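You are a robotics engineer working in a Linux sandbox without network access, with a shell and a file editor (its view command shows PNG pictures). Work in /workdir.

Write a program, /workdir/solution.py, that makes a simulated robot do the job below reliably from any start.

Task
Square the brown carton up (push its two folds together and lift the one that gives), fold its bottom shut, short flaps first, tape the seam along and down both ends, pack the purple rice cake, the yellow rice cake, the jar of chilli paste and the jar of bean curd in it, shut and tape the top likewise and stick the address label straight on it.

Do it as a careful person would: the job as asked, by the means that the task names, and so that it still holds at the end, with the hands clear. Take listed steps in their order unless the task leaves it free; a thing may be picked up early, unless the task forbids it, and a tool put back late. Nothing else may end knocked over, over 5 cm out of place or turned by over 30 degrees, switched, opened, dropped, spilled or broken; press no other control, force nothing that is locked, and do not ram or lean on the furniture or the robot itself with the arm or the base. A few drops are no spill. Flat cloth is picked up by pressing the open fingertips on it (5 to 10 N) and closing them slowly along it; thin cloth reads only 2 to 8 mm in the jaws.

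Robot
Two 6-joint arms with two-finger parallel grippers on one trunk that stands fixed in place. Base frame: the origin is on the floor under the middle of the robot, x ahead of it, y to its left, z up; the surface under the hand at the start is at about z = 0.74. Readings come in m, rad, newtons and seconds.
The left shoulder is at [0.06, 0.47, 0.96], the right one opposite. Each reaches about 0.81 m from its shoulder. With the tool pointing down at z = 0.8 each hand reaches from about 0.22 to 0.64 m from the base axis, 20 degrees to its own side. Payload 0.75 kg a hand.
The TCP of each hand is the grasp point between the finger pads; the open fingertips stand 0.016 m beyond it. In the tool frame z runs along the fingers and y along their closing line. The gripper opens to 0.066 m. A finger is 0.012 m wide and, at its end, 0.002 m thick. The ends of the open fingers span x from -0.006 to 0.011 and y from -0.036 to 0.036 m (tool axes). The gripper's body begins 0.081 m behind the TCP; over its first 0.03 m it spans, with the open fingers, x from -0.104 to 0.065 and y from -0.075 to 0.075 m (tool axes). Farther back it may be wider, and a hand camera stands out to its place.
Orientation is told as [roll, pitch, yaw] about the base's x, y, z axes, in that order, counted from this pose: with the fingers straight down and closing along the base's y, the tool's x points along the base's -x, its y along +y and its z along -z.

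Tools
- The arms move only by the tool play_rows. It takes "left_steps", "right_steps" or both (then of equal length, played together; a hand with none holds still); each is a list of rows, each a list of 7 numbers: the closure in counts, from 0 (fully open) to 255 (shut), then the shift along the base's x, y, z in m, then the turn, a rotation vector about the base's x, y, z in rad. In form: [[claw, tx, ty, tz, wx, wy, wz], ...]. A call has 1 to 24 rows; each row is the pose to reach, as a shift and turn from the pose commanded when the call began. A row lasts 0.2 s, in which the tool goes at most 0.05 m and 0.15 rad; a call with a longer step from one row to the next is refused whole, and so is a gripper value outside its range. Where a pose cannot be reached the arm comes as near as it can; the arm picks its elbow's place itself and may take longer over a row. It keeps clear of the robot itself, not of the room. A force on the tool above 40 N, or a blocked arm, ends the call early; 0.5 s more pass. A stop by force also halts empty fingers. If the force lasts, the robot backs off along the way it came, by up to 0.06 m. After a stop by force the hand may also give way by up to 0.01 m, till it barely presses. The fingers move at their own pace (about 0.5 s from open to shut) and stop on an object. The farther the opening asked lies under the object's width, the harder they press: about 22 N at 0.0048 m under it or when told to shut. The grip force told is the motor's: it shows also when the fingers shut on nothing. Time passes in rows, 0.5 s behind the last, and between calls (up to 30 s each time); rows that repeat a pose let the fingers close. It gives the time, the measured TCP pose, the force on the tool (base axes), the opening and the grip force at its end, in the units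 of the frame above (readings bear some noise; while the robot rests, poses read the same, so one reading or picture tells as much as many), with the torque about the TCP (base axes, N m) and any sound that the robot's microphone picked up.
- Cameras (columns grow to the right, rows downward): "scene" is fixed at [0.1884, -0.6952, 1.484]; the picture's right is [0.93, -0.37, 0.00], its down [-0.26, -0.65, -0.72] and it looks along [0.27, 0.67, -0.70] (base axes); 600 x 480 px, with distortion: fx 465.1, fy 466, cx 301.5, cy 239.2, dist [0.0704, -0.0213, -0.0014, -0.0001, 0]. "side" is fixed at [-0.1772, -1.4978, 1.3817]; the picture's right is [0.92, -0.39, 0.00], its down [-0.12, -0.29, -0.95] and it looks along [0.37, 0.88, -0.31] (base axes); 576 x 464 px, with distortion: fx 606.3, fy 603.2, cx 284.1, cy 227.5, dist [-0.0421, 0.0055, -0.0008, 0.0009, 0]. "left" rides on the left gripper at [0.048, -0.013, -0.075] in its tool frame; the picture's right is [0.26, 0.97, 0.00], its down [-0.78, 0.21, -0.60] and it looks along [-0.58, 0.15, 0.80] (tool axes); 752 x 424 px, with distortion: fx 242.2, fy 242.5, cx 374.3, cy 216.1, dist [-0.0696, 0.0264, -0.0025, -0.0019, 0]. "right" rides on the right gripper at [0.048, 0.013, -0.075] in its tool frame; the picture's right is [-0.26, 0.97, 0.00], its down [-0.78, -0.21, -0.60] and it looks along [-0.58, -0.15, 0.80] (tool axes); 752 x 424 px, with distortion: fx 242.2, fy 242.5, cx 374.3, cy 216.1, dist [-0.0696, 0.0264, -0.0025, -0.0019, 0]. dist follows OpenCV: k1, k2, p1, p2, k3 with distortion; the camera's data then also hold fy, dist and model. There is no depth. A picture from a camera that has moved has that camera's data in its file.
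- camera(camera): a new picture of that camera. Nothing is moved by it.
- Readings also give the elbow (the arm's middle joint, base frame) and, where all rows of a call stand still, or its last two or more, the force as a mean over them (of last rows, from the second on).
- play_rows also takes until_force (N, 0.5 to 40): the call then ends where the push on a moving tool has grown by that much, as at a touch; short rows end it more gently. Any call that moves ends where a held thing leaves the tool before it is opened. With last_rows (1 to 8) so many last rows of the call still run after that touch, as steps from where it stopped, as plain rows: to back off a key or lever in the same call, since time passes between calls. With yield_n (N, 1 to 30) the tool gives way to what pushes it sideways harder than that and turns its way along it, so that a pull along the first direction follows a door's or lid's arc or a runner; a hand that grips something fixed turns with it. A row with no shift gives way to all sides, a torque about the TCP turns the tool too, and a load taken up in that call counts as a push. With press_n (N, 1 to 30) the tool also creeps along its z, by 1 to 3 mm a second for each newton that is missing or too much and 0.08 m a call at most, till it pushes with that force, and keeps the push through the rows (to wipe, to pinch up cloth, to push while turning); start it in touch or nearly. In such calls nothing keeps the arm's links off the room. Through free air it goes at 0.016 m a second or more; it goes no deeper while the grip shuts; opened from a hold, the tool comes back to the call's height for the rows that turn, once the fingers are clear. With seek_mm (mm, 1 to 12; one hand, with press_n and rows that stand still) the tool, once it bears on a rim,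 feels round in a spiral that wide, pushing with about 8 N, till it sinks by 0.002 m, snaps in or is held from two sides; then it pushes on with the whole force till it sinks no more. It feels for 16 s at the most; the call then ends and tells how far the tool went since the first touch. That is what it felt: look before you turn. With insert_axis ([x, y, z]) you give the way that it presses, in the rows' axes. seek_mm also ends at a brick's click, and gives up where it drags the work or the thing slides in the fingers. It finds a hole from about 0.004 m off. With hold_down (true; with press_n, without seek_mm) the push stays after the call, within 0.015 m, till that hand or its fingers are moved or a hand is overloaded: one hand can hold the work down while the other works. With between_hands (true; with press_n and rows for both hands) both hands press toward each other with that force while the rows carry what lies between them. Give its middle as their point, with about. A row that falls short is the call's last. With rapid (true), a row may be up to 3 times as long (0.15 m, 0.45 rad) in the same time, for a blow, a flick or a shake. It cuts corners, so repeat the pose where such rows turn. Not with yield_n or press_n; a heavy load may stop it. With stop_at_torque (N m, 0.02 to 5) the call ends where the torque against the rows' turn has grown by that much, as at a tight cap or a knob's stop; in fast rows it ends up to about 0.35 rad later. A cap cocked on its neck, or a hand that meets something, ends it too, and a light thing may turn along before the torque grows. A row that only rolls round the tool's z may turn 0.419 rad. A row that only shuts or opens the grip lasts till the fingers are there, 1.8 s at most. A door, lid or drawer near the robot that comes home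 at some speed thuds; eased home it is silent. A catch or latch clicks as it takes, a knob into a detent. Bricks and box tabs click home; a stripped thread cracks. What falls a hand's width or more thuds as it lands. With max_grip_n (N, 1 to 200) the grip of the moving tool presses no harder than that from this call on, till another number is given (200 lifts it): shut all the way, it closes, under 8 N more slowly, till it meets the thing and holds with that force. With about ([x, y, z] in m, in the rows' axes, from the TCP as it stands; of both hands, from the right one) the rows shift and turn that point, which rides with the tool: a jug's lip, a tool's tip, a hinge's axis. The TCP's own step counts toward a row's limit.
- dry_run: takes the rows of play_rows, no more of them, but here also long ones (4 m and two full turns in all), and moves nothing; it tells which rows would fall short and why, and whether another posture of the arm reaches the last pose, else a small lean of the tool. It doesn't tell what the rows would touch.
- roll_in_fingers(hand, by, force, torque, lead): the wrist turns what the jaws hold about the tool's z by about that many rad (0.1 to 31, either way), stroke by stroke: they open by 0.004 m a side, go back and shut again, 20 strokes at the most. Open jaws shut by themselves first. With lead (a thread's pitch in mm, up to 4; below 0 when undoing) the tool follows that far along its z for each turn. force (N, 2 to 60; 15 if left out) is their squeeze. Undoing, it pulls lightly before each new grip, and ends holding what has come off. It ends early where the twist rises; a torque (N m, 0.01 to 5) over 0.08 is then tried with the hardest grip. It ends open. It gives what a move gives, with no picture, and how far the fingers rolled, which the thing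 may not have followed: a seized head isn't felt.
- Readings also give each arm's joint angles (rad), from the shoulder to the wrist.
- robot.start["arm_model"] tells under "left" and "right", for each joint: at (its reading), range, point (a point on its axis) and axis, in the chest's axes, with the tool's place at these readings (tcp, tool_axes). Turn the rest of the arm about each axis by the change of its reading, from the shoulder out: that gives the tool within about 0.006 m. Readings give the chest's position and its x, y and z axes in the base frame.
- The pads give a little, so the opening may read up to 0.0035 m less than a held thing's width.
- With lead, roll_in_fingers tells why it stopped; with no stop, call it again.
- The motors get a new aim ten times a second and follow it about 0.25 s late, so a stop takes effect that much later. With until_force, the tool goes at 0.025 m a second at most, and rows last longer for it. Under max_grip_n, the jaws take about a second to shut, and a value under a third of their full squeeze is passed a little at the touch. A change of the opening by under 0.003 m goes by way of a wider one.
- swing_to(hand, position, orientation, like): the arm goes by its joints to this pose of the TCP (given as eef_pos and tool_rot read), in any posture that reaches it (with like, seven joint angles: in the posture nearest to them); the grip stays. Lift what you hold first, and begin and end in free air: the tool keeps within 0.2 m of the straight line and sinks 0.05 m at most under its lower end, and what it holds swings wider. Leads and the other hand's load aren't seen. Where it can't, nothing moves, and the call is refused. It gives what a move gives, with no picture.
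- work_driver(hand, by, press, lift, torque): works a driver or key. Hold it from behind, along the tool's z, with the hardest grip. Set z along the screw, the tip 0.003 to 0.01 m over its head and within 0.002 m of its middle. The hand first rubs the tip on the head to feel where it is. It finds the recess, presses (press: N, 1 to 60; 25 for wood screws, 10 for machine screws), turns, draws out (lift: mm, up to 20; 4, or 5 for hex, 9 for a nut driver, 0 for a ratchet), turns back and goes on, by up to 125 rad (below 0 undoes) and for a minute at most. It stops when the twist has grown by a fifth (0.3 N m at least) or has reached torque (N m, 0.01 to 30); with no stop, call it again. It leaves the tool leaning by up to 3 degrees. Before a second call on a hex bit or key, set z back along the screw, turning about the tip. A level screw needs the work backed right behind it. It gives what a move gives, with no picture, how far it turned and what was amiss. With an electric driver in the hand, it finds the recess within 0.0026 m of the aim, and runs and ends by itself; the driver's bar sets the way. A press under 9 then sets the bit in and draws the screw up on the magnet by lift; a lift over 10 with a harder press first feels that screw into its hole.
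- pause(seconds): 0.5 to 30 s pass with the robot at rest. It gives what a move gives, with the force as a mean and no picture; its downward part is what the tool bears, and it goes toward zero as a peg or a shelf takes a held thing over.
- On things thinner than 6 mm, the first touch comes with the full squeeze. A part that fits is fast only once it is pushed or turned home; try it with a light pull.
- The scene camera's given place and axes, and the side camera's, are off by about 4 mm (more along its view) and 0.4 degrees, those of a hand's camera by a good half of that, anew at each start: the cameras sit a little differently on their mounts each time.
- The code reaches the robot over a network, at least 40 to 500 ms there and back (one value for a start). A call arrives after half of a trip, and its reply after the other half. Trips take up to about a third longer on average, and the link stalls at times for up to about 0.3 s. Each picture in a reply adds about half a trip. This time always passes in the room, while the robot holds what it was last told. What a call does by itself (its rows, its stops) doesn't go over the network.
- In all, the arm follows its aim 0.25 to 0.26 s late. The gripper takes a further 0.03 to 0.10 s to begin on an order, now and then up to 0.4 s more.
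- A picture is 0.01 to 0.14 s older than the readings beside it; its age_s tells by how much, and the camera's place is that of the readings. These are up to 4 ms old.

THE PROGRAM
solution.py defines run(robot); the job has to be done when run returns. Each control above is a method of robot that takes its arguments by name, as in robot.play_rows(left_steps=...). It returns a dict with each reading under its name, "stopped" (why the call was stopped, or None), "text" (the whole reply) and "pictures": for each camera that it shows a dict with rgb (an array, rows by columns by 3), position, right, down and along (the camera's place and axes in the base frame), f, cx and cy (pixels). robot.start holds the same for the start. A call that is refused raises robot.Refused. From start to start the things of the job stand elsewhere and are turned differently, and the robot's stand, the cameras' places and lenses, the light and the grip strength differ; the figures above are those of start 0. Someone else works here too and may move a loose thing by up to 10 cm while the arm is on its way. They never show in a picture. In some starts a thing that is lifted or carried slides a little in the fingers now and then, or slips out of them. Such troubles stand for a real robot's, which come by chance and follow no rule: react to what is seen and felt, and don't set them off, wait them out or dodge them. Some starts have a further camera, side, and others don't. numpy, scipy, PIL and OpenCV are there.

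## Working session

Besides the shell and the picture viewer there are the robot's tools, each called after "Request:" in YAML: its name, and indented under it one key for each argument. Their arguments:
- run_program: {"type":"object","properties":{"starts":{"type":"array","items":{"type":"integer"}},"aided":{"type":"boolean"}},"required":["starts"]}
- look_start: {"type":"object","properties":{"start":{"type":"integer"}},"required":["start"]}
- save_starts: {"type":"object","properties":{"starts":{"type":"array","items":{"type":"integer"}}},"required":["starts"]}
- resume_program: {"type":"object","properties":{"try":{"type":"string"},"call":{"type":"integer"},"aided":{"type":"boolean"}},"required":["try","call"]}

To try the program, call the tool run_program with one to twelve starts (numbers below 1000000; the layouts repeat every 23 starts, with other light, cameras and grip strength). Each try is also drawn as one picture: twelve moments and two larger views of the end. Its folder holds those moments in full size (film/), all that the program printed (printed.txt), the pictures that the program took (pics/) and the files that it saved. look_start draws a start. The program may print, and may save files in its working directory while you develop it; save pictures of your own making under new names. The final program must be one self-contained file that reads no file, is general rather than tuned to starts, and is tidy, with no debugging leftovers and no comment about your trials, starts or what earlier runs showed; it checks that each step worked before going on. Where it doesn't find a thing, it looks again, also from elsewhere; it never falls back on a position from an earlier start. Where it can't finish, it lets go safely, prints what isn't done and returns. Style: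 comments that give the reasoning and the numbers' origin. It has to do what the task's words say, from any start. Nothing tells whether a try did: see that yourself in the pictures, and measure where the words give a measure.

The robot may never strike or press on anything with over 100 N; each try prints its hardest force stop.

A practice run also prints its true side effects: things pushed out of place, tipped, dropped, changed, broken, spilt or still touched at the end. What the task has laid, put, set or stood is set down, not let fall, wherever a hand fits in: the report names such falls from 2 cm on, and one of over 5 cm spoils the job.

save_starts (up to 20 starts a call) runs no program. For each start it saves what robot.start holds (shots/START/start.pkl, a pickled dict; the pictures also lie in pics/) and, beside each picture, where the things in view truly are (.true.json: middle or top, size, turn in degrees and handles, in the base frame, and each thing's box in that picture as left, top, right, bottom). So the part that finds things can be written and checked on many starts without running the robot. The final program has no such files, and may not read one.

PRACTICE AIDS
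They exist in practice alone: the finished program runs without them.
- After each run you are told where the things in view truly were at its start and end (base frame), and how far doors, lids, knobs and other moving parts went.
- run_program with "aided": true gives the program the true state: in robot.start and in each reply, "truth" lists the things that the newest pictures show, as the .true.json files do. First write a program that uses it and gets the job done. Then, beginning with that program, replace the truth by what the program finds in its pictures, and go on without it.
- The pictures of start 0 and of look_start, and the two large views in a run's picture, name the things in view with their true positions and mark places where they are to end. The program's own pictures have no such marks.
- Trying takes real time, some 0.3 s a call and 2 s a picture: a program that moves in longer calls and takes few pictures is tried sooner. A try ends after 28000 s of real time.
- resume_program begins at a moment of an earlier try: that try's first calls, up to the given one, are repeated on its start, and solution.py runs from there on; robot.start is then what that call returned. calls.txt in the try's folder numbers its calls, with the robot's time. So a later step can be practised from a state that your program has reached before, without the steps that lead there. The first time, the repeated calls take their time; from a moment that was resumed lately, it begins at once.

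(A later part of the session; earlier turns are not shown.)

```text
truly, at the end (base frame, m): brown carton middle [0.336, -0.145, 0.797], turned 139.0 degrees; purple rice cake middle [0.343, -0.076, 0.765], turned -129.0 degrees; brown carton inside top [0.394, -0.079, 0.748], turned 139.0 degrees; yellow rice cake middle [0.388, -0.023, 0.765], turned -126.0 degrees; jar of chilli paste middle [0.434, -0.159, 0.776], turned 131.0 degrees; jar of bean curd middle [0.38, -0.073, 0.963], turned -12.0 degrees; address label middle [0.411, 0.146, 0.815], turned -73.0 degrees; brown carton right top flap middle [0.299, 0.003, 0.892], turned to -0.2 degrees (shut 90.0, open 0.0); brown carton front top flap middle [0.324, -0.159, 0.891], turned to -27.1 degrees (shut 90.0, open 0.0); brown carton back top flap middle [0.457, 0.003, 0.893], turned to -22.2 degrees (shut 90.0, open 0.0); brown carton left top flap middle [0.483, -0.157, 0.892], turned to 0.1 degrees (shut 90.0, open 0.0); brown carton back wall middle [0.446, -0.01, 0.797], turned to 92.3 degrees (shut 90.0, open 0.0); brown carton right wall middle [0.299, 0.003, 0.797], turned to 87.7 degrees (shut 90.0, open 0.0); brown carton left wall middle [0.483, -0.157, 0.797], turned to 87.7 degrees (shut 90.0, open 0.0); brown carton right bottom flap middle [0.333, -0.024, 0.745], turned to 89.8 degrees (shut 90.0, open 0.0); brown carton front bottom flap middle [0.365, -0.112, 0.742], turned to 90.1 degrees (shut 90.0, open 0.0)
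truly, parts that move: brown carton right wall turns from 90 (shut) to 0 (open) degrees: 2 at the start, 2 to 135 on the way, 87.7 at the end; brown carton right bottom flap turns from 90 (shut) to 0 (open) degrees: -0 at the start, -3.1 to 158.5 on the way, 89.8 at the end; brown carton back wall turns from 90 (shut) to 0 (open) degrees: 178 at the start, 45 to 178 on the way, 92.3 at the end; brown carton right top flap turns from 90 (shut) to 0 (open) degrees: -0 at the start, -0.2 to 0.6 on the way, -0.2 at the end; brown carton back bottom flap turns from 90 (shut) to 0 (open) degrees: 0 at the start, -61.3 to 90.4 on the way, 90.1 at the end; brown carton back top flap turns from 90 (shut) to 0 (open) degrees: 0 at the start, -46.6 to 5.4 on the way, -22.2 at the end; brown carton left bottom flap turns from 90 (shut) to 0 (open) degrees: 0 at the start, -3.2 to 152.5 on the way, 89.8 at the end; brown carton front bottom flap turns from 90 (shut) to 0 (open) degrees: 0 at the start, -33.7 to 90.3 on the way, 90.1 at the end
survey@7   49 route of left short by 13 mm in ['move_aside', 'set_aside']
clear@35 square@104 stand@125  298    flaps start_short_flaps:134 ('-11,1', 0) 90 bbf=-31 bw=91 fbf=-16 lbf=75 ltf=0 lw=89 rbf=79 rtf=0 rw=89
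bottom@213 tape1@335 over@362  688 find yellow rice cake [ 0.41  0.29 -1.2 ] err -9,-9,-3 152/0.99
 718 find jar of chilli paste [0.26 0.23 1.24] err 5,12,0 111/0.97
 721 find jar of chilli paste [ 0.26  0.23 -5.  ] err -1,16,0 101/0.98
 751 find jar of bean curd [ 0.55  0.22 -4.02] err -13,-7,0 67/0.96
 774 (put_in:22) the jar of bean curd does not go down into the carton
 774 FAILED in pack  pack:44 pack:22
 793 find jar of bean curd [ 0.42  0.3  -0.63] err -14,-1,0 82/0.99
 814 (put_in:22) the jar of bean curd does not go down into the carton
 814 FAILED in pack  pack:44 pack:22
 832 find jar of bean curd [ 0.42  0.3  -1.1 ] err -15,0,0 92/1.00
 852 (put_in:22) the jar of bean curd does not go down into the carton
 852 FAILED in pack  pack:44 pack:22

start 72: the program ran to its end; ended at 1186 s after 638 calls; force stops 0; side effects: none; picture: runs/096_start72/film.png
truly, at the start (base frame, m): brown carton middle [0.46, -0.015, 0.742], turned -90.0 degrees; purple rice cake middle [0.385, 0.185, 0.758], turned -87.0 degrees; brown carton inside top [0.41, -0.015, 0.828], turned -90.0 degrees; yellow rice cake middle [0.373, 0.288, 0.758], turned 73.0 degrees; jar of chilli paste middle [0.515, 0.172, 0.769], turned -90.0 degrees; jar of bean curd middle [0.663, 0.153, 0.769], turned -59.0 degrees; address label middle [0.565, 0.285, 0.815], turned -90.0 degrees; brown carton left bottom flap middle [0.365, 0.02, 0.749], turned to 0.0 degrees (shut 90.0, open 0.0); brown carton front bottom flap middle [0.361, -0.015, 0.742], turned to 0.0 degrees (shut 90.0, open 0.0); brown carton back bottom flap middle [0.361, -0.185, 0.752], turned to 0.0 degrees (shut 90.0, open 0.0); brown carton left wall middle [0.46, 0.02, 0.749], turned to 2.0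 degrees (shut 90.0, open 0.0); brown carton right bottom flap middle [0.365, -0.22, 0.745], turned to -0.0 degrees (shut 90.0, open 0.0); brown carton back wall middle [0.46, -0.185, 0.752], turned to 178.0 degrees (shut 90.0, open 0.0); label feeder middle [0.591, 0.285, 0.777], turned -90.0 degrees; brown carton right wall middle [0.46, -0.22, 0.745], turned to 2.0 degrees (shut 90.0, open 0.0); brown carton left top flap middle [0.555, 0.02, 0.749], turned to 0.0 degrees (shut 90.0, open 0.0)
truly, at the end (base frame, m): brown carton middle [0.36, -0.09, 0.797], turned 151.0 degrees; purple rice cake middle [0.348, -0.03, 0.765], turned -125.0 degrees; brown carton inside top [0.402, -0.014, 0.748], turned 151.0 degrees; yellow rice cake middle [0.397, 0.037, 0.764], turned 60.0 degrees; jar of chilli paste middle [0.449, -0.09, 0.776], turned -150.0 degrees; jar of bean curd middle [0.492, -0.013, 0.776], turned -63.0 degrees; address label middle [0.427, 0.013, 0.855], turned -119.0 degrees; red tape gun middle [0.484, -0.426, 0.769], turned 10.0 degrees; brown carton front top flap middle [0.381, -0.052, 0.853], turned to 90.2 degrees (shut 90.0, open 0.0); label feeder middle [0.591, 0.285, 0.777], turned -90.0 degrees; brown carton right top flap middle [0.333, 0.025, 0.849], turned to 90.0 degrees (shut 90.0, open 0.0); brown carton left top flap middle [0.47, -0.053, 0.849], turned to 90.0 degrees (shut 90.0, open 0.0)
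truly, parts that move: brown carton left bottom flap turns from 90 (shut) to 0 (open) degrees: 0 at the start, -9.3 to 158.4 on the way, 89.7 at the end; brown carton front bottom flap turns from 90 (shut) to 0 (open) degrees: 0 at the start, -34.4 to 90.5 on the way, 90 at the end; brown carton back bottom flap turns from 90 (shut) to 0 (open) degrees: 0 at the start, -73 to 90.6 on the way, 90 at the end; brown carton left wall turns from 90 (shut) to 0 (open) degrees: 2 at the start, 2 to 135 on the way, 89.5 at the end; brown carton right bottom flap turns from 90 (shut) to 0 (open) degrees: -0 at the start, -5.7 to 151 on the way, 89.7 at the end; brown carton back wall turns from 90 (shut) to 0 (open) degrees: 178 at the start, 45 to 178 on the way, 90.5 at the end; brown carton right wall turns from 90 (shut) to 0 (open) degrees: 2 at the start, 2 to 135 on the way, 89.5 at the end; brown carton left top flap turns from 90 (shut) to 0 (open) degrees: 0 at the start, -2 to 90 on the way, 90 at the end
survey@7 clear@42 square@108 stand@128  321    flaps start_short_flaps:134 ('10,-3', -1) 90 bbf=-38 bw=89 fbf=-14 lbf=79 ltf=-1 lw=91 rbf=75 rtf=0 rw=91
bottom@216  420 find tape gun [ 0.47 -0.41 13.59] err 0,19,4 99/0.78
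 423 find tape gun [ 0.48 -0.4  13.75] err 1,22,4 102/0.78
 426 find tape gun [ 0.47 -0.41 13.8 ] err 0,21,4 132/0.92
tape1@344 over@369 pack@438 top@466  911 find tape gun [ 0.49 -0.41 14.1 ] err 1,17,3 113/0.82
 915 find tape gun [ 0.49 -0.4  14.43] err 0,21,3 98/0.78
 921 find tape gun [ 0.49 -0.4  14.55] err -1,21,4 134/0.93
tape2@593 1141 label ('11,13,3', array([-5.,  1., -7., -7.])) true ('31,47,66', 85, 35)
1145 label ('9,1,2', array([ 0., -0., -6., -7.])) true ('30,37,65', -89, 35)
1180 label ('9,-1', array([1.])) true ('9,38,0', -90, 0)
label@638

start 73: the program ran to its end; ended at 1526 s after 876 calls; force stops 0; side effects: none; picture: runs/096_start73/film.png
truly, at the start (base frame, m): brown carton middle [0.315, -0.032, 0.742], turned -79.0 degrees; purple rice cake middle [0.32, 0.196, 0.758], turned -88.0 degrees; brown carton inside top [0.266, -0.041, 0.828], turned -79.0 degrees; yellow rice cake middle [0.268, 0.28, 0.758], turned -94.0 degrees; jar of chilli paste middle [0.431, 0.214, 0.769], turned -72.0 degrees; jar of bean curd middle [0.321, 0.364, 0.769], turned 152.0 degrees; address label middle [0.472, 0.325, 0.815], turned -90.0 degrees; brown carton left wall middle [0.308, 0.003, 0.749], turned to 2.0 degrees (shut 90.0, open 0.0); brown carton left top flap middle [0.402, 0.021, 0.749], turned to 0.0 degrees (shut 90.0, open 0.0); brown carton front top flap middle [0.412, -0.013, 0.742], turned to 0.0 degrees (shut 90.0, open 0.0); brown carton left bottom flap middle [0.215, -0.015, 0.749], turned to 0.0 degrees (shut 90.0, open 0.0); brown carton front bottom flap middle [0.218, -0.051, 0.742], turned to 0.0 degrees (shut 90.0, open 0.0); label feeder middle [0.498, 0.325, 0.777], turned -90.0 degrees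; brown carton back wall middle [0.348, -0.198, 0.752], turned to 178.0 degrees (shut 90.0, open 0.0); brown carton back top flap middle [0.445, -0.179, 0.752], turned to 0.0 degrees (shut 90.0, open 0.0); brown carton right wall middle [0.354, -0.233, 0.745], turned to 2.0 degrees (shut 90.0, open 0.0)
truly, at the end (base frame, m): brown carton middle [0.347, -0.089, 0.797], turned 147.0 degrees; purple rice cake middle [0.343, -0.036, 0.765], turned 60.0 degrees; brown carton inside top [0.393, -0.016, 0.748], turned 147.0 degrees; yellow rice cake middle [0.387, 0.033, 0.765], turned 58.0 degrees; jar of chilli paste middle [0.436, -0.094, 0.776], turned -158.0 degrees; jar of bean curd middle [0.473, -0.017, 0.776], turned -144.0 degrees; address label middle [0.414, 0.018, 0.855], turned -122.0 degrees; red tape gun middle [0.447, -0.41, 0.769], turned 26.0 degrees; label feeder middle [0.499, 0.325, 0.777], turned -90.0 degrees; brown carton front top flap middle [0.37, -0.053, 0.853], turned to 90.2 degrees (shut 90.0, open 0.0); brown carton right top flap middle [0.326, 0.028, 0.849], turned to 90.0 degrees (shut 90.0, open 0.0); brown carton left top flap middle [0.458, -0.058, 0.849], turned to 90.0 degrees (shut 90.0, open 0.0)
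truly, parts that move: brown carton left wall turns from 90 (shut) to 0 (open) degrees: 2 at the start, 2 to 135 on the way, 89.1 at the end; brown carton left top flap turns from 90 (shut) to 0 (open) degrees: 0 at the start, 0 to 119.8 on the way, 90 at the end; brown carton front top flap turns from 90 (shut) to 0 (open) degrees: 0 at the start, -50.2 to 90.3 on the way, 90.2 at the end; brown carton left bottom flap turns from 90 (shut) to 0 (open) degrees: 0 at the start, 0 to 150.7 on the way, 89.7 at the end; brown carton front bottom flap turns from 90 (shut) to 0 (open) degrees: 0 at the start, -52.7 to 90.3 on the way, 90 at the end; brown carton back wall turns from 90 (shut) to 0 (open) degrees: 178 at the start, 45 to 178 on the way, 90.9 at the end; brown carton back top flap turns from 90 (shut) to 0 (open) degrees: 0 at the start, -56.2 to 90.3 on the way, 90.1 at the end; brown carton right wall turns from 90 (shut) to 0 (open) degrees: 2 at the start, 2 to 135 on the way, 89.1 at the end
survey@7 clear@43  133 (part_the_layers:89) the carton's layers did not part
 178 (part_the_layers:89) the carton's layers did not part
square@186  330 ! stand_on_its_top:265 stopped in row 3 (left hand): the held thing left the tool; the commanded pose is now the measured one
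stand@210  431    flaps start_short_flaps:134 ('-6,7', 0) 90 bbf=-16 bw=92 fbf=-26 lbf=77 ltf=0 lw=88 rbf=87 rtf=1 rw=88
bottom@309  545 find tape gun [ 0.45 -0.43 21.31] err 10,-15,-3 123/0.86
 548 find tape gun [ 0.45 -0.43 21.88] err 11,-10,-2 110/0.83
tape1@440 over@465 pack@539 top@566 1037 find tape gun [ 0.46 -0.42 20.4 ] err 11,-12,-3 113/0.82
1041 find tape gun [ 0.46 -0.42 20.63] err 9,-10,-2 133/0.96
1227 bare ['122,-30']
1227 (tape_shut:383) the tape leaves a part of the seam bare
1227 FAILED in tape2  tape:383
1253 find tape gun [ 0.46 -0.42 22.52] err 10,-11,-2 119/0.83
1257 find tape gun [ 0.46 -0.42 23.07] err 8,-9,-2 133/0.96
tape2@825 1479 label ('1,-2,1', array([-5.,  2., -1., -6.])) true ('17,32,60', 85, 36)
1483 label ('1,3,-1', array([-2.,  0., -2., -9.])) true ('18,38,61', -90, 36)
1486 label ('1,-1,2', array([ 1.,  0., -2., -7.])) true ('18,38,62', -88, 35)
1520 label ('0,3', array([0.])) true ('-2,41,0', -89, 0)
label@876

start 74: the program ran to its end; ended at 1181 s after 614 calls; force stops 0; side effects: none; picture: runs/096_start74/film.png
truly, at the start (base frame, m): brown carton middle [0.484, -0.044, 0.742], turned -91.0 degrees; purple rice cake middle [0.392, 0.159, 0.758], turned -83.0 degrees; brown carton inside top [0.434, -0.043, 0.828], turned -91.0 degrees; yellow rice cake middle [0.404, 0.274, 0.758], turned 85.0 degrees; jar of chilli paste middle [0.506, 0.132, 0.769], turned 2.0 degrees; jar of bean curd middle [0.672, 0.121, 0.769], turned 78.0 degrees; address label middle [0.621, 0.283, 0.815], turned -104.0 degrees; brown carton front bottom flap middle [0.385, -0.042, 0.742], turned to 0.0 degrees (shut 90.0, open 0.0); brown carton left bottom flap middle [0.389, -0.007, 0.749], turned to 0.0 degrees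 (shut 90.0, open 0.0); brown carton back bottom flap middle [0.381, -0.212, 0.752], turned to 0.0 degrees (shut 90.0, open 0.0); brown carton left wall middle [0.484, -0.009, 0.749], turned to 2.0 degrees (shut 90.0, open 0.0); brown carton right bottom flap middle [0.384, -0.247, 0.745], turned to -0.0 degrees (shut 90.0, open 0.0); brown carton back wall middle [0.48, -0.214, 0.752], turned to 178.0 degrees (shut 90.0, open 0.0); brown carton right wall middle [0.479, -0.249, 0.745], turned to 2.0 degrees (shut 90.0, open 0.0); brown carton left top flap middle [0.579, -0.011, 0.749], turned to 0.0 degrees (shut 90.0, open 0.0); brown carton front top flap middle [0.582, -0.046, 0.742], turned to 0.0 degrees (shut 90.0, open 0.0)
truly, at the end (base frame, m): brown carton middle [0.343, -0.081, 0.797], turned 148.0 degrees; purple rice cake middle [0.331, -0.026, 0.765], turned -124.0 degrees; brown carton inside top [0.389, -0.008, 0.748], turned 148.0 degrees; yellow rice cake middle [0.384, 0.035, 0.764], turned 58.0 degrees; jar of chilli paste middle [0.428, -0.09, 0.776], turned 4.0 degrees; jar of bean curd middle [0.476, -0.016, 0.776], turned 63.0 degrees; address label middle [0.416, 0.017, 0.856], turned -122.0 degrees; brown carton front top flap middle [0.366, -0.045, 0.853], turned to 90.2 degrees (shut 90.0, open 0.0); brown carton right top flap middle [0.322, 0.035, 0.849], turned to 90.0 degrees (shut 90.0, open 0.0); brown carton right wall middle [0.285, 0.058, 0.797], turned to 89.2 degrees (shut 90.0, open 0.0); red tape gun middle [0.588, -0.49, 0.769], turned 27.0 degrees; brown carton left top flap middle [0.454, -0.05, 0.849], turned to 90.0 degrees (shut 90.0, open 0.0); brown carton back top flap middle [0.411, 0.03, 0.853], turned to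 90.1 degrees (shut 90.0, open 0.0)
truly, parts that move: brown carton front bottom flap turns from 90 (shut) to 0 (open) degrees: 0 at the start, -55 to 90.3 on the way, 90 at the end; brown carton left bottom flap turns from 90 (shut) to 0 (open) degrees: 0 at the start, 0 to 150 on the way, 89.7 at the end; brown carton back bottom flap turns from 90 (shut) to 0 (open) degrees: 0 at the start, -28.3 to 90.3 on the way, 90 at the end; brown carton left wall turns from 90 (shut) to 0 (open) degrees: 2 at the start, 2 to 135 on the way, 89.2 at the end; brown carton right bottom flap turns from 90 (shut) to 0 (open) degrees: -0 at the start, -1 to 148.8 on the way, 89.7 at the end; brown carton back wall turns from 90 (shut) to 0 (open) degrees: 178 at the start, 45 to 178 on the way, 90.8 at the end; brown carton right wall turns from 90 (shut) to 0 (open) degrees: 2 at the start, 2 to 135 on the way, 89.2 at the end; brown carton left top flap turns from 90 (shut) to 0 (open) degrees: 0 at the start, 0 to 108.4 on the way, 90 at the end
survey@7   39 find jar of bean curd [0.68 0.14 2.6 ] err 8,17,0 74/1.00
clear@29   77 find flat carton [  0.44  -0.13 -89.91] err -4,11,0 396/0.93
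square@94 stand@110  306    flaps start_short_flaps:134 ('5,5', -1) 89 bbf=-12 bw=88 fbf=-27 lbf=76 ltf=1 lw=92 rbf=79 rtf=-0 rw=92
 342 route of right short by 17 mm in ['fold_bottom', 'drag_by_flap']
bottom@212 tape1@339 over@353 pack@418 top@446 tape2@568 1135 label ('2,2,-8', array([-6.,  2., -4., -7.])) true ('19,36,53', 85, 36)
1140 label ('6,1,-11', array([-0., -0., -4., -7.])) true ('24,38,52', -88, 37)
1174 label ('12,-2', array([0.])) true ('10,37,1', 90, 0)
label@614

start 76: the program ran to its end; ended at 932 s after 553 calls; force stops 0; side effects: none; picture: runs/096_start76/film.png
truly, at the start (base frame, m): brown carton middle [0.352, -0.092, 0.742], turned -92.0 degrees; purple rice cake middle [0.267, 0.124, 0.758], turned -99.0 degrees; brown carton inside top [0.303, -0.09, 0.828], turned -92.0 degrees; yellow rice cake middle [0.291, 0.342, 0.758], turned 54.0 degrees; jar of chilli paste middle [0.501, 0.131, 0.769], turned 159.0 degrees; jar of bean curd middle [0.57, 0.014, 0.769], turned -18.0 degrees; address label middle [0.454, 0.284, 0.815], turned -119.0 degrees; label feeder middle [0.476, 0.271, 0.777], turned -119.0 degrees; brown carton left wall middle [0.353, -0.057, 0.749], turned to 2.0 degrees (shut 90.0, open 0.0); brown carton left bottom flap middle [0.258, -0.054, 0.749], turned to 0.0 degrees (shut 90.0, open 0.0); brown carton front bottom flap middle [0.253, -0.089, 0.742], turned to 0.0 degrees (shut 90.0, open 0.0); brown carton left top flap middle [0.448, -0.059, 0.749], turned to 0.0 degrees (shut 90.0, open 0.0); brown carton front top flap middle [0.451, -0.094, 0.742], turned to 0.0 degrees (shut 90.0, open 0.0); brown carton back wall middle [0.348, -0.262, 0.752], turned to 178.0 degrees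 (shut 90.0, open 0.0); brown carton back bottom flap middle [0.249, -0.259, 0.752], turned to 0.0 degrees (shut 90.0, open 0.0); brown carton back top flap middle [0.447, -0.264, 0.752], turned to 0.0 degrees (shut 90.0, open 0.0)
truly, at the end (base frame, m): brown carton middle [0.35, -0.093, 0.797], turned 144.0 degrees; purple rice cake middle [0.353, -0.041, 0.765], turned -119.0 degrees; brown carton inside top [0.401, -0.023, 0.748], turned 144.0 degrees; yellow rice cake middle [0.407, 0.022, 0.764], turned -127.0 degrees; jar of chilli paste middle [0.443, -0.103, 0.776], turned 91.0 degrees; jar of bean curd middle [0.328, 0.393, 0.766], turned -7.0 degrees; address label middle [0.454, 0.284, 0.815], turned -119.0 degrees; brown carton front top flap middle [0.339, -0.109, 0.892], turned to -26.7 degrees (shut 90.0, open 0.0); brown carton right top flap middle [0.301, 0.049, 0.892], turned to 0.0 degrees (shut 90.0, open 0.0); label feeder middle [0.476, 0.271, 0.777], turned -119.0 degrees; red tape gun middle [0.474, -0.506, 0.769], turned 25.0 degrees; brown carton left top flap middle [0.498, -0.094, 0.892], turned to 0.0 degrees (shut 90.0, open 0.0); brown carton right wall middle [0.301, 0.05, 0.797], turned to 88.7 degrees (shut 90.0, open 0.0); brown carton back top flap middle [0.459, 0.063, 0.893], turned to -23.8 degrees (shut 90.0, open 0.0)
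truly, parts that move: brown carton left wall turns from 90 (shut) to 0 (open) degrees: 2 at the start, 2 to 97.6 on the way, 88.7 at the end; brown carton left bottom flap turns from 90 (shut) to 0 (open) degrees: 0 at the start, 0 to 159.7 on the way, 90 at the end; brown carton front bottom flap turns from 90 (shut) to 0 (open) degrees: 0 at the start, -60.4 to 90.5 on the way, 90.3 at the end; brown carton left top flap turns from 90 (shut) to 0 (open) degrees: 0 at the start, 0 to 0 on the way, 0 at the end; brown carton front top flap turns from 90 (shut) to 0 (open) degrees: 0 at the start, -53.5 to 2.2 on the way, -26.7 at the end; brown carton back wall turns from 90 (shut) to 0 (open) degrees: 178 at the start, 45 to 178 on the way, 91.3 at the end; brown carton back bottom flap turns from 90 (shut) to 0 (open) degrees: 0 at the start, -26.2 to 90.4 on the way, 90.1 at the end; brown carton back top flap turns from 90 (shut) to 0 (open) degrees: 0 at the start, -50.1 to 3.2 on the way, -23.8 at the end
  ]
 783 find jar of bean curd [0.32 0.38 1.13] err -6,-13,0 86/0.89
 787 find jar of bean curd NOT FOUND [ 0.328  0.393 83.   ]
 791 find jar of bean curd [0.32 0.38 1.08] err -6,-14,0 85/0.89
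 795 find jar of bean curd NOT FOUND [ 0.328  0.393 83.   ]
 798 find jar of bean curd [0.32 0.38 0.69] err -6,-13,0 85/0.89
 802 find jar of bean curd NOT FOUND [ 0.328  0.393 83.   ]
 806 find jar of bean curd [0.32 0.38 1.4 ] err -6,-15,0 86/0.89
 806 (pick:158) the jar of bean curd could not be gripped
 806 FAILED in pack  pack:43 goods:158
 818 find jar of bean curd NOT FOUND [ 0.328  0.393 83.   ]
 822 find jar of bean curd [ 0.32  0.38 -0.21] err -6,-16,0 85/0.89
 826 find jar of bean curd NOT FOUND [ 0.328  0.393 83.   ]
 830 find jar of bean curd [0.32 0.38 0.37] err -6,-14,0 86/0.90
 834 find jar of bean curd NOT FOUND [ 0.328  0.393 83.   ]
 838 find jar of bean curd [ 0.32  0.38 -1.81] err -6,-12,0 85/0.89
 842 find jar of bean curd NOT FOUND [ 0.328  0.393 83.   ]
 845 find jar of bean curd [0.32 0.38 1.19] err -6,-14,0 85/0.89
 849 find jar of bean curd NOT FOUND [ 0.328  0.393 83.   ]
 853 find jar of bean curd [0.32 0.38 1.39] err -6,-14,0 85/0.89
 857 find jar of bean curd NOT FOUND [ 0.328  0.393 83.   ]
 861 find jar of bean curd [0.32 0.38 2.43] err -6,-13,0 85/0.89
 865 find jar of bean curd NOT FOUND [ 0.328  0.393 83.   ]
 868 find jar of bean curd [0.32 0.38 0.56] err -6,-14,0 85/0.89
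 868 (pick:158) the jar of bean curd could not be gripped
 868 FAILED in pack  pack:43 goods:158
 881 find jar of bean curd NOT FOUND [ 0.328  0.393 83.   ]
 885 find jar of bean curd [0.32 0.38 1.94] err -7,-15,0 85/0.89
 889 find jar of bean curd NOT FOUND [ 0.328  0.393 83.   ]
 892 find jar of bean curd [0.32 0.38 0.47] err -6,-16,0 86/0.89
 896 find jar of bean curd NOT FOUND [ 0.328  0.393 83.   ]
 900 find jar of bean curd [ 0.32  0.38 -0.62] err -7,-17,0 87/0.90
 904 find jar of bean curd NOT FOUND [ 0.328  0.393 83.   ]
 908 find jar of bean curd [ 0.32  0.38 -0.91] err -6,-15,0 86/0.90
 912 find jar of bean curd NOT FOUND [ 0.328  0.393 83.   ]
 915 find jar of bean curd [0.32 0.38 0.93] err -6,-14,0 85/0.89
 919 find jar of bean curd NOT FOUND [ 0.328  0.393 83.   ]
 923 find jar of bean curd [0.32 0.38 2.83] err -6,-12,0 84/0.88
 927 find jar of bean curd NOT FOUND [ 0.328  0.393 83.   ]
 931 find jar of bean curd [ 0.32  0.38 -0.69] err -6,-13,0 85/0.89
 931 (pick:158) the jar of bean curd could not be gripped
 931 FAILED in pack  pack:43 goods:158

start 77: the program ran to its end; ended at 1224 s after 647 calls; force stops 0; side effects: none; picture: runs/096_start77/film.png
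truly, at the start (base frame, m): brown carton middle [0.486, -0.086, 0.742], turned -77.0 degrees; purple rice cake middle [0.391, 0.144, 0.758], turned -69.0 degrees; brown carton inside top [0.438, -0.097, 0.828], turned -77.0 degrees; yellow rice cake middle [0.368, 0.337, 0.758], turned 72.0 degrees; jar of chilli paste middle [0.59, 0.142, 0.769], turned -113.0 degrees; jar of bean curd middle [0.683, 0.15, 0.769], turned -138.0 degrees; address label middle [0.53, 0.271, 0.815], turned -85.0 degrees; label feeder middle [0.556, 0.274, 0.777], turned -85.0 degrees; brown carton left bottom flap middle [0.386, -0.072, 0.749], turned to 0.0 degrees (shut 90.0, open 0.0); brown carton front bottom flap middle [0.39, -0.107, 0.742], turned to 0.0 degrees (shut 90.0, open 0.0); brown carton left wall middle [0.479, -0.051, 0.749], turned to 2.0 degrees (shut 90.0, open 0.0); brown carton back bottom flap middle [0.427, -0.273, 0.752], turned to 0.0 degrees (shut 90.0, open 0.0); brown carton right bottom flap middle [0.438, -0.306, 0.745], turned to -0.0 degrees (shut 90.0, open 0.0)
truly, at the end (base frame, m): brown carton middle [0.366, -0.093, 0.797], turned 152.0 degrees; purple rice cake middle [0.353, -0.038, 0.765], turned -121.0 degrees; brown carton inside top [0.406, -0.017, 0.748], turned 152.0 degrees; yellow rice cake middle [0.403, 0.024, 0.764], turned 67.0 degrees; jar of chilli paste middle [0.459, -0.099, 0.776], turned -150.0 degrees; jar of bean curd middle [0.496, -0.018, 0.776], turned -105.0 degrees; address label middle [0.433, 0.012, 0.855], turned -116.0 degrees; red tape gun middle [0.481, -0.505, 0.769], turned 24.0 degrees; brown carton front top flap middle [0.386, -0.055, 0.853], turned to 90.2 degrees (shut 90.0, open 0.0); label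 feeder middle [0.556, 0.274, 0.777], turned -85.0 degrees; brown carton right top flap middle [0.336, 0.021, 0.849], turned to 90.0 degrees (shut 90.0, open 0.0); brown carton left top flap middle [0.475, -0.053, 0.849], turned to 90.0 degrees (shut 90.0, open 0.0)
truly, parts that move: brown carton left bottom flap turns from 90 (shut) to 0 (open) degrees: 0 at the start, 0 to 153.2 on the way, 89.7 at the end; brown carton front bottom flap turns from 90 (shut) to 0 (open) degrees: 0 at the start, -59.7 to 90.3 on the way, 90 at the end; brown carton left wall turns from 90 (shut) to 0 (open) degrees: 2 at the start, 2 to 135 on the way, 89.4 at the end; brown carton back bottom flap turns from 90 (shut) to 0 (open) degrees: 0 at the start, -29.8 to 90.3 on the way, 90 at the end; brown carton right bottom flap turns from 90 (shut) to 0 (open) degrees: -0 at the start, -1.2 to 149.3 on the way, 89.7 at the end; brown carton back wall turns from 90 (shut) to 0 (open) degrees: 178 at the start, 45 to 178 on the way, 90.6 at the end; brown carton right wall turns from 90 (shut) to 0 (open) degrees: 2 at the start, 2 to 135 on the way, 89.4 at the end; brown carton left top flap turns from 90 (shut) to 0 (open) degrees: 0 at the start, -1 to 101.3 on the way, 90 at the end
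survey@7 clear@30 square@97 stand@118  334    flaps start_short_flaps:134 ('-6,0', 0) 90 bbf=-13 bw=90 fbf=-29 lbf=79 ltf=0 lw=90 rbf=76 rtf=0 rw=90
 371 route of right short by 16 mm in ['fold_bottom', 'drag_by_flap']
bottom@229  458 find tape gun [ 0.49 -0.49 27.05] err 15,17,3 133/0.91
 461 find tape gun [ 0.48 -0.49 27.99] err 12,22,4 92/0.70
 466 find tape gun [ 0.48 -0.49 28.36] err 10,23,4 136/0.98
tape1@362 over@375 pack@446 top@476  942 find tape gun [ 0.49 -0.48 28.07] err 8,22,4 102/0.75
 947 find tape gun [ 0.49 -0.48 28.02] err 9,23,4 137/0.99
tape2@606 1182 label ('6,1,-1', array([-1., -1., -5., -7.])) true ('27,35,62', 90, 36)
1217 label ('11,3', array([2.])) true ('10,39,0', -88, 0)
label@647

start 78: the program ran to its end; ended at 1130 s after 643 calls; force stops 0; side effects: none; picture: runs/096_start78/film.png
truly, at the start (base frame, m): brown carton middle [0.354, -0.082, 0.742], turned -75.0 degrees; purple rice cake middle [0.302, 0.14, 0.758], turned -17.0 degrees; brown carton inside top [0.306, -0.095, 0.828], turned -75.0 degrees; yellow rice cake middle [0.348, 0.354, 0.758], turned 13.0 degrees; jar of chilli paste middle [0.438, 0.12, 0.769], turned -119.0 degrees; jar of bean curd middle [0.63, 0.11, 0.769], turned -45.0 degrees; address label middle [0.471, 0.295, 0.815], turned -85.0 degrees; brown carton left wall middle [0.344, -0.048, 0.749], turned to 2.0 degrees (shut 90.0, open 0.0); brown carton left top flap middle [0.436, -0.023, 0.749], turned to 0.0 degrees (shut 90.0, open 0.0); brown carton left bottom flap middle [0.253, -0.073, 0.749], turned to 0.0 degrees (shut 90.0, open 0.0); brown carton front top flap middle [0.449, -0.056, 0.742], turned to 0.0 degrees (shut 90.0, open 0.0); brown carton front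 bottom flap middle [0.258, -0.108, 0.742], turned to 0.0 degrees (shut 90.0, open 0.0); brown carton back wall middle [0.398, -0.246, 0.752], turned to 178.0 degrees (shut 90.0, open 0.0); brown carton back top flap middle [0.494, -0.22, 0.752], turned to 0.0 degrees (shut 90.0, open 0.0); brown carton back bottom flap middle [0.303, -0.272, 0.752], turned to 0.0 degrees (shut 90.0, open 0.0); label feeder middle [0.497, 0.297, 0.777], turned -85.0 degrees
truly, at the end (base frame, m): brown carton middle [0.341, -0.092, 0.797], turned 152.0 degrees; purple rice cake middle [0.338, -0.043, 0.764], turned 72.0 degrees; brown carton inside top [0.383, -0.015, 0.748], turned 152.0 degrees; yellow rice cake middle [0.367, 0.025, 0.765], turned -119.0 degrees; jar of chilli paste middle [0.431, -0.097, 0.776], turned -137.0 degrees; jar of bean curd middle [0.463, -0.018, 0.776], turned -23.0 degrees; address label middle [0.41, 0.012, 0.855], turned -117.0 degrees; red tape gun middle [0.451, -0.462, 0.769], turned 7.0 degrees; label feeder middle [0.497, 0.297, 0.777], turned -85.0 degrees; brown carton front top flap middle [0.362, -0.054, 0.853], turned to 90.2 degrees (shut 90.0, open 0.0); brown carton right top flap middle [0.313, 0.023, 0.849], turned to 90.0 degrees (shut 90.0, open 0.0); brown carton left top flap middle [0.451, -0.053, 0.849], turned to 90.0 degrees (shut 90.0, open 0.0); brown carton back top flap middle [0.402, 0.024, 0.853], turned to 90.3 degrees (shut 90.0, open 0.0)
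truly, parts that move: brown carton left wall turns from 90 (shut) to 0 (open) degrees: 2 at the start, 2 to 135 on the way, 89.4 at the end; brown carton left top flap turns from 90 (shut) to 0 (open) degrees: 0 at the start, 0 to 113.2 on the way, 90 at the end; brown carton left bottom flap turns from 90 (shut) to 0 (open) degrees: 0 at the start, -0.3 to 148.7 on the way, 89.7 at the end; brown carton front top flap turns from 90 (shut) to 0 (open) degrees: 0 at the start, -51.1 to 90.3 on the way, 90.2 at the end; brown carton front bottom flap turns from 90 (shut) to 0 (open) degrees: 0 at the start, -58.1 to 90.3 on the way, 90 at the end; brown carton back wall turns from 90 (shut) to 0 (open) degrees: 178 at the start, 45 to 178 on the way, 90.6 at the end; brown carton back top flap turns from 90 (shut) to 0 (open) degrees: 0 at the start, -50.4 to 90.3 on the way, 90.3 at the end; brown carton back bottom flap turns from 90 (shut) to 0 (open) degrees: 0 at the start, -33.7 to 90.4 on the way, 90 at the end
survey@7 clear@42 square@113 stand@133  313    flaps start_short_flaps:134 ('-6,-3', 0) 90 bbf=-15 bw=94 fbf=-29 lbf=75 ltf=0 lw=86 rbf=80 rtf=0 rw=86
bottom@233 tape1@362 over@376 pack@440 top@468 tape2@596 1086 label ('6,-4,-4', array([-1., -1., -2., -6.])) true ('24,33,55', -89, 37)
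1092 label ('9,2,1', array([-0.,  1., -0., -8.])) true ('27,41,59', -88, 37)
1125 label ('12,2', array([2.])) true ('12,39,0', -89, 0)
label@643
```

```bash
cd /workdir; cat src/pack.py; sed -n '/^def pick/,$p' src/goods.py; awk '$1>=755 && $1<=776' runs/096_start71/trace.txt | cut -c1-170; grep " carton \[" runs/096_start71/trace.txt | tail -8 | cut -c1-190
```

```text
from fold import *

# ---------------------------------------------------------------- packing


def put_in(w, thing, side):
    """Cakes lie side by side at the near end, jars stand at the far end; `side` is -1 or 1."""
    left, place = w.left, w.carton.place
    u, pitch = place.u, packing_pitch(thing)
    # The hand turns or rolls a little, which keeps its rail in the middle of the opening.
    if isinstance(thing, Jar):
        R, at, slant = turn(u, side * 7) @ turn(Z, side * 20) @ frame(lean(u, pitch), -u), place.at(0.068, side * 0.031, grasp_height(thing) + 0.009), 0.025
    else:
        R, at, slant = turn(u, side * 13) @ frame(lean(u, pitch), -u), place.at(-0.03, side * 0.029, 0.033), 0
    over = Way(place.at(-0.02, 0, 0.245), frame(lean(u, 26), -u))
    entry, low = Way(at - u * slant + Z * 0.12, R), Way(at - u * slant * 0.4 + Z * 0.04, R)
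    w.travel({left: over}, pace=0.7)
    w.go({left: entry}, within=0.003)
    w.move({left: [low, Way(at, R)]}, step=0.01)
    if left.behind()[2] < -0.02:
        w.go({left: [entry, over]}, step=0.02)
        raise Failed("the %s does not go down into the carton" % thing.name)
    left.empty()
    w.grip(left, 0.062)
    thing.place = Place(*at[:2], place.yaw)
    w.move({left: [low, entry, over]}, step=0.02)


def pack(w):
    carton = w.carton

    def packed(thing):
        return np.all(np.abs(carton.place.local(thing.place.centre)[:2]) < (LENGTH / 2, WIDTH / 2))

    if max(carton.long) > -7:
        spread_long_flaps(w)
    w.rest(w.right)
    for thing, side in zip(w.goods, (-1, 1, -1, 1)):
        if not packed(thing):
            pitch = packing_pitch(thing)
            if best_grasp(w, w.room, thing, thing.place, (pitch,))[1] < 0.004:
                move_aside(w, thing)
            pick(w, thing, (pitch,))
            put_in(w, thing, side)
        w.room.drop(thing.name)
    views = w.stand_back(carton.at())
    w.see_carton(views)
    for thing in w.goods:
        if not thing.search(views, w.alike(thing), 0.06) and w.find(thing, views) and not packed(thing):
            raise Failed("the %s lies outside the carton" % thing.name)
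def pick(w, thing, pitches):
    """Take one of the goods, after a last look from just in front of it. Returns the grasp."""
    left = w.left
    for count in range(7):
        planned, shape = thing.place, thing.shape
        grasp, clear = best_grasp(w, w.room, thing, planned, pitches)
        # The hand's model is some millimetres too large; after a second look a tight grasp is tried too.
        if clear < (-0.012 if count == 1 else -0.004):
            if count:
                drag_clear(w, thing, pitches)
            w.find_again(thing, left)
            continue
        w.travel({left: grasp.back(0.07)})
        if not w.find(thing, [w.view("left", left)], 0.05, left):
            w.find_again(thing, left)
            continue
        if thing.shape is not shape or not thing.place.near(planned, 0.025, 180 if is_round(thing) else 15):
            continue
        turned = 0 if is_round(thing) else wrap(thing.place.yaw - planned.yaw, 180)
        grasp = Grasp(thing, thing.place, grasp.yaw + turned, grasp.pitch)
        w.go({left: grasp.back(0.05)}, within=0.002)
        if w.move({left: grasp.way}, step=0.015) and left.behind() @ grasp.way.R[:, 2] < 0.01:
            w.grip(left, 0.0)
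            if 0.042 < left.width < 0.058:
                points = (thing.shape(thing.place)[0][::3] - grasp.way.p) @ grasp.way.R
                left.carry(thing, 2.2, points.mean(axis=0), points)
                w.room.drop(thing.name)
                w.go({left: grasp.way.moved(Z * 0.05)}, step=0.02)
                return grasp
            w.grip(left, FULL_OPENING)
        w.go({left: grasp.back(0.07)})
    raise Failed("the %s could not be gripped" % thing.name)


def free_spot(w, thing, pitch):
    """A place on the table, out of the way, from which the thing can be packed later; and the grasp there."""
    busy = w.plan.kept_free(w.flat.place or w.plan.flat)
    others = [part for other in (*w.goods, w.feeder) if other is not thing and other.place for part in other.shape(other.place)]
    crowd = Room().plus("others", others).plus("work", busy)
    spots = []
    for x, y, yaw in itertools.product(np.arange(0.3, 0.65, 0.02), np.arange(0.14, 0.62, 0.02), (0,) if is_round(thing) else range(-90, 90, 30)):
        place = Place(x, y, yaw)
        points = thing.shape(place)[0]
        if w.on_table(points) > 0.03:
            spots.append((min(crowd.distances(points).min(), 0.045) - 0.03 * np.hypot(x - 0.42, y - 0.3), place))
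    for _, place in sorted(spots, key=lambda spot: -spot[0])[:300]:
        grasp, clear = best_grasp(w, w.room, thing, place, (pitch,))
        if clear > 0.012 and room_when_packed(w, thing, place) > 0.018:
            return place, grasp
    raise Failed("there is no room to set the %s down" % thing.name)


def set_aside(w, thing, pitch):
    """Set what the left hand holds down on a free spot."""
    left = w.left
    place, grasp = free_spot(w, thing, pitch)
    w.travel({left: grasp.way.moved(Z * 0.05)}, pace=0.7)
    w.move({left: grasp.way.moved(-Z * 0.001)}, step=0.012)
    left.empty()
    w.grip(left, FULL_OPENING)
    w.note(thing, place)
    w.go({left: grasp.back(0.07)})


def move_aside(w, thing):
    first = packing_pitch(thing)
    set_aside(w, thing, pick(w, thing, (first, 15, 0, -15, -30, 40, 50, 60)).pitch)


def clear_the_place(w):
    """Goods that would be in the carton's way, or out of reach beside it, go further left; the freest first."""
    w.plan = w.plan or Plan(w)
    busy = w.plan.kept_free(w.flat.place)
    for _ in range(2 * len(w.goods)):
        in_the_way = [thing for thing in w.goods if separation(thing.shape(thing.place), busy) < 0.008
                      or room_when_packed(w, thing, thing.place) < 0.008]
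        if not in_the_way:
            return
        move_aside(w, max(in_the_way, key=lambda thing: best_grasp(w, w.room, thing, thing.place, (15, -15))[1]))
    raise Failed("the goods could not be cleared away")
 755 #424 pick:147 l p534.6,244.6,821.5 e-2,-1,-2 F-3,0,1 w65
 756 #425 pick:147 l p537.9,246.3,822.9 e1,1,0 F-2,1,1 w65
 758 #426 pick:148 l p553.4,227.2,780.8 e3,3,1 F-2,2,1 w65
 759 #427 pick:149 l p554.0,226.4,781.0 e4,2,1 F-3,1,0 w51
 760 #428 pick:154 l p551.5,225.5,830.0 e1,1,0 F1,0,-4 w51 g27
 766 #429 put_in:17 l p371.3,-72.8,991.0 e-2,1,6 F-2,2,-2 w51 g28
 767 #430 put_in:18 l p441.5,-90.4,906.7 e-1,-1,-2 F0,0,0 w51 g28
 771 #431 put_in:19 l p449.3,-120.2,810.0 e-12,-15,21 F-2,2,2 w51 g26
 774 #432 put_in:21 l p375.1,-74.0,980.1 e1,0,-5 F3,-7,0 w51 g26
 774 (put_in:22) the jar of bean curd does not go down into the carton
 774 FAILED in pack  pack:44 pack:22
 774  l p375.1,-74.0,980.1 e1,0,-5 F3,-7,0 w51 g26 | r p296.7,-401.8,1080.0 e-3,-2,0 F0,0,0 w66
 774 bbf=90 btf=-22 bw=92 ftf=-27 ltf=0 lw=88 rbf=90 rtf=0 rw=88
 776 #436 let_go:14 l p376.0,-73.4,976.9 e1,1,-3 F2,-2,0 w51 g27
 350 carton [ 0.378 -0.084] [-32.   3.  90.  90. -18. -32.] 519/0.83 true u-2 v-7 yaw-2 tilt90 bbf=-31 bw=92 fbf=-16 ftf=0 lbf=92 ltf=0 lw=88 rbf=96 rw=88
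 379 carton [ 0.381 -0.073] [-32.   2.  90.  90.  52.  54.] 553/0.89 true u0 v-7 yaw-1 tilt90 bbf=53 bw=92 fbf=53 ftf=1 lbf=92 ltf=0 lw=88 rbf=96 rw=88
 379 carton [ 0.381 -0.074] [-32.   2.  90.  90.  52.  54.] 561/0.91 true u0 v-6 yaw-1 tilt90 bbf=53 bw=92 fbf=53 ftf=1 lbf=92 ltf=0 lw=88 rbf=96 rw=88
 568 carton [ 0.375 -0.072] [-31.   3.  90.  90.  88.  91.] 429/0.80 true u-1 v-3 yaw-1 tilt90 bbf=90 bw=92 fbf=90 ftf=0 lbf=92 ltf=0 lw=88 rbf=96 rw=88
 568 carton [ 0.376 -0.071] [-31.   3.  90.  90.  88.  91.] 415/0.90 true u-1 v-3 yaw-1 tilt90 bbf=90 bw=92 fbf=90 ftf=0 lbf=92 ltf=0 lw=88 rbf=96 rw=88
 608 carton [ 0.37  -0.076] [-34.  -1.  -0.  -0.  -2.   0.] 601/0.89 true u4 v-6 yaw-2 tilt90 btf=1 bw=92 fbf=90 ftf=-1 ltf=0 lw=88 rbf=92 rtf=-0 rw=88
 631 carton [ 0.385 -0.088] [-38.  -2.  -0.  -0.  -2.   1.] 583/0.90 true u6 v-7 yaw-1 tilt90 btf=1 bw=92 fbf=90 ftf=-0 ltf=0 lw=88 rbf=92 rtf=-0 rw=88
 651 carton [ 0.389 -0.086] [-39.  -2.  -2.   0. -29. -23.] 560/0.89 true u2 v-9 yaw-1 tilt90 btf=-22 bw=92 fbf=90 ftf=-28 ltf=0 lw=88 rbf=92 rtf=-0 rw=88
```

```bash
cd /workdir && grep -nE "bean|FAILED|!|\(" runs/096_start76/trace.txt | head -24 | cut -c1-170; awk '$1>=478 && $1<=556' runs/096_start60/trace.txt | cut -c1-150
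```

```text
8:   4 find jar of bean curd [ 0.58  0.02 -2.82] err 7,10,0 151/1.00
44:  82 find jar of bean curd [ 0.56  0.01 -1.58] err -6,0,0 63/0.98
161: 301    flaps start_short_flaps:134 ('4,10', -1) 90 bbf=-11 bw=88 fbf=-27 lbf=82 ltf=0 lw=92 rbf=79 rtf=0 rw=92
224: 433 align moved -5,-8,6 left over 3,2,1 true ('163,7,42', 9)
228: 441    true roll_on_wall:262 ('137,-1,-59', array([-4., -1.]), -17) w24.2 ('340,-153,881', 90) 
230: 443    true roll_on_wall:263 ('136,-4,-10', array([-1., -2.]), -17) w23.9 ('340,-153,881', 90) 
236: 451    true roll_on_wall:262 ('137,3,-39', array([-2., -1.]), -21) w24.3 ('340,-153,881', 90) 
238: 455    true roll_on_wall:263 ('138,-3,-16', array([ 4., -2.]), -19) w25.6 ('340,-153,881', 90) 
243: 461    true lay_top:283 ('82,-5,13', array([1., 1.]), 11) w22.0 ('340,-153,881', 90) 
245: 462    true lay_top:283 ('83,-6,13', array([0., 1.]), 12) w22.0 ('340,-153,881', 90) 
247: 462 alignR moved -7,-12,0 left over 6,3,-4 true ('83,-6,13', 12)
250: 467    true lay_top:283 ('91,3,13', array([ 1., -1.]), 12) w22.0 ('340,-153,881', 90) 
252: 467 alignR moved -1,-2,0 left over 6,0,-4 true ('91,3,13', 12)
256: 476    true lay_top:290 ('66,-1,13', array([-2., -0.]), 13) w21.9 ('340,-153,881', 90) 
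259: 483    true lay_top:292 ('-82,2,13', array([-2., -0.]), 16) w21.9 ('341,-152,881', 90) 
268: 499    true lay_near_wall:306 ('-92,-2,13', array([ 2., -0.]), 64) w22.2 ('341,-153,881', 90) 
277: 509    true roll_on_wall:262 ('-134,-1,-28', array([-2., -1.]), 56) w23.9 ('339,-151,881', 90) 
279: 514    true roll_on_wall:263 ('-106,0,16', array([-4., -1.]), 57) w23.9 ('339,-151,881', 90) 
283: 519    true roll_on_wall:262 ('-134,-13,-29', array([-2., -1.]), 56) w23.9 ('339,-151,881', 90) 
285: 520    true roll_on_wall:262 ('-134,-15,-29', array([-2., -2.]), 55) w24.1 ('340,-151,881', 90) 
287: 525    true roll_on_wall:263 ('-108,-19,13', array([-9., -5.]), 54) w24.7 ('340,-151,881', 90) 
291: 530    true lay_near_wall:318 ('-135,-12,-67', array([-8., -6.]), 53) w25.0 ('340,-151,881', 90) 
293: 534    true lay_near_wall:319 ('-150,-14,-50', array([-5.,  1.]), 21) w25.0 ('340,-150,881', 90) 
298: 551 ! put_gun_back:169 stopped in row 15 (right hand): the held thing left the tool; the commanded pose is now the measured one
 478 #283 lay_top:296 r p286.8,-13.7,971.2 e2,2,-6 F0,-2,-7 w22 g20
 480 #284 lay_near_wall:305 r p307.0,-29.9,977.1 e-3,3,1 F0,1,-3 w22 g20
 482    true lay_near_wall:306 ('-63,-19,15', array([-2.,  8.]), 72) w24.1 ('323,-160,881', 90) 
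 482 #286 lay_near_wall:306 r p308.7,-28.1,955.8 e-1,5,5 F1,1,3 w24 g20
 485 #287 lay_near_wall:307 r p250.2,8.2,923.8 e-2,1,2 F0,1,-3 w22 g20
 486 #288 lay_near_wall:308 l p388.5,-99.6,961.1 e-5,-2,1 F-3,4,-1 w66
 488 #289 hold:257 l p388.1,-100.9,946.9 e-5,-3,7 F0,1,16 w66
 489 #290 hold:257 l p388.8,-99.0,947.1 e-4,-1,0 F-2,2,8 w66
 490 #291 hold:258 l p389.0,-99.2,946.8 e-4,-2,2 F1,-1,17 w66
 490 #292 lay_near_wall:310 l p388.6,-99.1,946.7 e-4,-1,2 F3,-3,16 w65
 491 #293 lay_near_wall:313 r p256.7,8.9,922.2 e-1,0,0 F1,-5,-4 w22 g20
 492    true roll_on_wall:262 ('-138,-28,-65', array([-15.,   0.]), 50) w25.9 ('322,-158,881', 90) 
 492 #295 roll_on_wall:262 r p278.3,-3.5,922.1 e6,-2,0 F-4,8,-5 w26 g20
 498    true roll_on_wall:263 ('-137,-27,-28', array([-17.,  -1.]), 50) w26.5 ('322,-158,881', 90) 
 498 #297 roll_on_wall:263 r p281.0,-6.2,961.1 e8,-5,0 F-3,3,-7 w26 g20
 499 #298 lay_near_wall:315 r p256.3,9.6,965.3 e-2,0,3 F2,-5,-4 w26 g20
 500 #299 lay_near_wall:313 r p249.7,1.6,923.2 e-1,3,1 F-1,3,-4 w26 g20
 502    true roll_on_wall:262 ('-139,-42,-66', array([-18.,  -1.]), 49) w26.7 ('322,-158,881', 90) 
 502 #301 roll_on_wall:262 r p275.2,-15.5,923.9 e10,-4,2 F-5,8,-5 w27 g20
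 503    true roll_on_wall:262 ('-139,-46,-70', array([-19.,  -1.]), 48) w27.3 ('322,-158,881', 90) 
 503 #303 roll_on_wall:262 r p276.6,-18.0,922.8 e3,0,1 F-6,9,-4 w27 g20
 508    true roll_on_wall:263 ('-140,-45,-34', array([-19.,  -1.]), 47) w28.0 ('322,-158,881', 90) 
 508 #305 roll_on_wall:263 r p278.5,-19.3,959.4 e3,0,-2 F-5,2,-7 w28 g20
 510 #306 lay_near_wall:315 r p260.1,-7.1,965.1 e-1,2,3 F1,-6,-5 w26 g20
 511 #307 lay_near_wall:317 r p264.0,1.5,924.3 e-2,4,2 F0,1,-3 w26 g20
 514    true lay_near_wall:318 ('-138,-39,-96', array([-19.,  -2.]), 48) w27.8 ('322,-158,881', 90) 
 514 #309 lay_near_wall:318 r p282.7,-9.5,898.3 e2,3,11 F-10,8,0 w28 g20
 517    true lay_near_wall:319 ('-171,-34,-58', array([-12.,   8.]), 15) w27.5 ('322,-158,881', 90) 
 517 #311 lay_near_wall:319 r p277.4,-0.2,907.7 e-3,12,19 F-9,8,5 w28 g20
 520 #312 lay_near_wall:320 r p261.8,2.5,988.0 e2,1,1 F1,-5,-6 w23 g20
 522 #313 draw_tape:337 r p214.9,-145.5,1039.8 e2,3,3 F-1,3,-3 w23 g20 | l p425.7,-53.4,1013.8 e1,-1,-6 F1,-1,-1 w66
 527 #314 put_gun_back:168 r p421.6,-422.3,958.6 e2,-1,-1 F0,1,-2 w23 g20
 535 #316 put_gun_back:169 r p519.0,-510.5,868.8 e0,0,0 F1,-1,-3 w22 g18
 539 #317 put_gun_back:170 r p482.0,-514.8,771.2 e3,-1,2 F-2,0,1 w22 g18
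 540 #318 put_gun_back:172 r p479.3,-513.8,766.5 e0,0,-3 F-2,0,0 w60
 541 #319 put_gun_back:174 r p502.6,-513.6,848.2 e-2,-2,-1 F0,0,-2 w60
 550 #321 stand_back:302 l p378.4,-84.9,932.9 e2,1,-4 F2,-4,2 w66 | r p375.2,-85.3,937.2 e-1,1,0 F1,0,-1 w66
 550 carton [ 0.374 -0.084] [-35.   1.  90.  90.  88.  93.] 386/0.82 true u-6 v2 yaw1 tilt90 bbf=90 bw=92 fbf=90 ftf=-0 lbf=96 ltf=-0 lw=88 rbf=92 rw=
 550 carton [ 0.373 -0.084] [-35.   1.  90.  90.  88.  93.] 383/0.95 true u-5 v2 yaw1 tilt90 bbf=90 bw=92 fbf=90 ftf=-0 lbf=96 ltf=-0 lw=88 rbf=92 rw=
 555 #325 bare_spots:348 l p274.5,-14.2,934.8 e0,0,-2 F2,-2,0 w66 | r p472.4,-154.3,935.9 e1,-2,-1 F-3,-2,-2 w66
 555 bare ['-122,-12', '-122,-30', '-122,-46']
 555 (tape_shut:383) the tape leaves a part of the seam bare
 555 FAILED in tape1  tape:383
 555  l p274.5,-14.2,934.8 e0,0,-2 F2,-2,0 w66 | r p472.4,-154.3,935.9 e1,-2,-1 F-3,-2,-2 w66
 555 bbf=90 bw=92 fbf=90 lbf=96 ltf=-0 lw=88 rbf=92 rtf=0 rw=88
```

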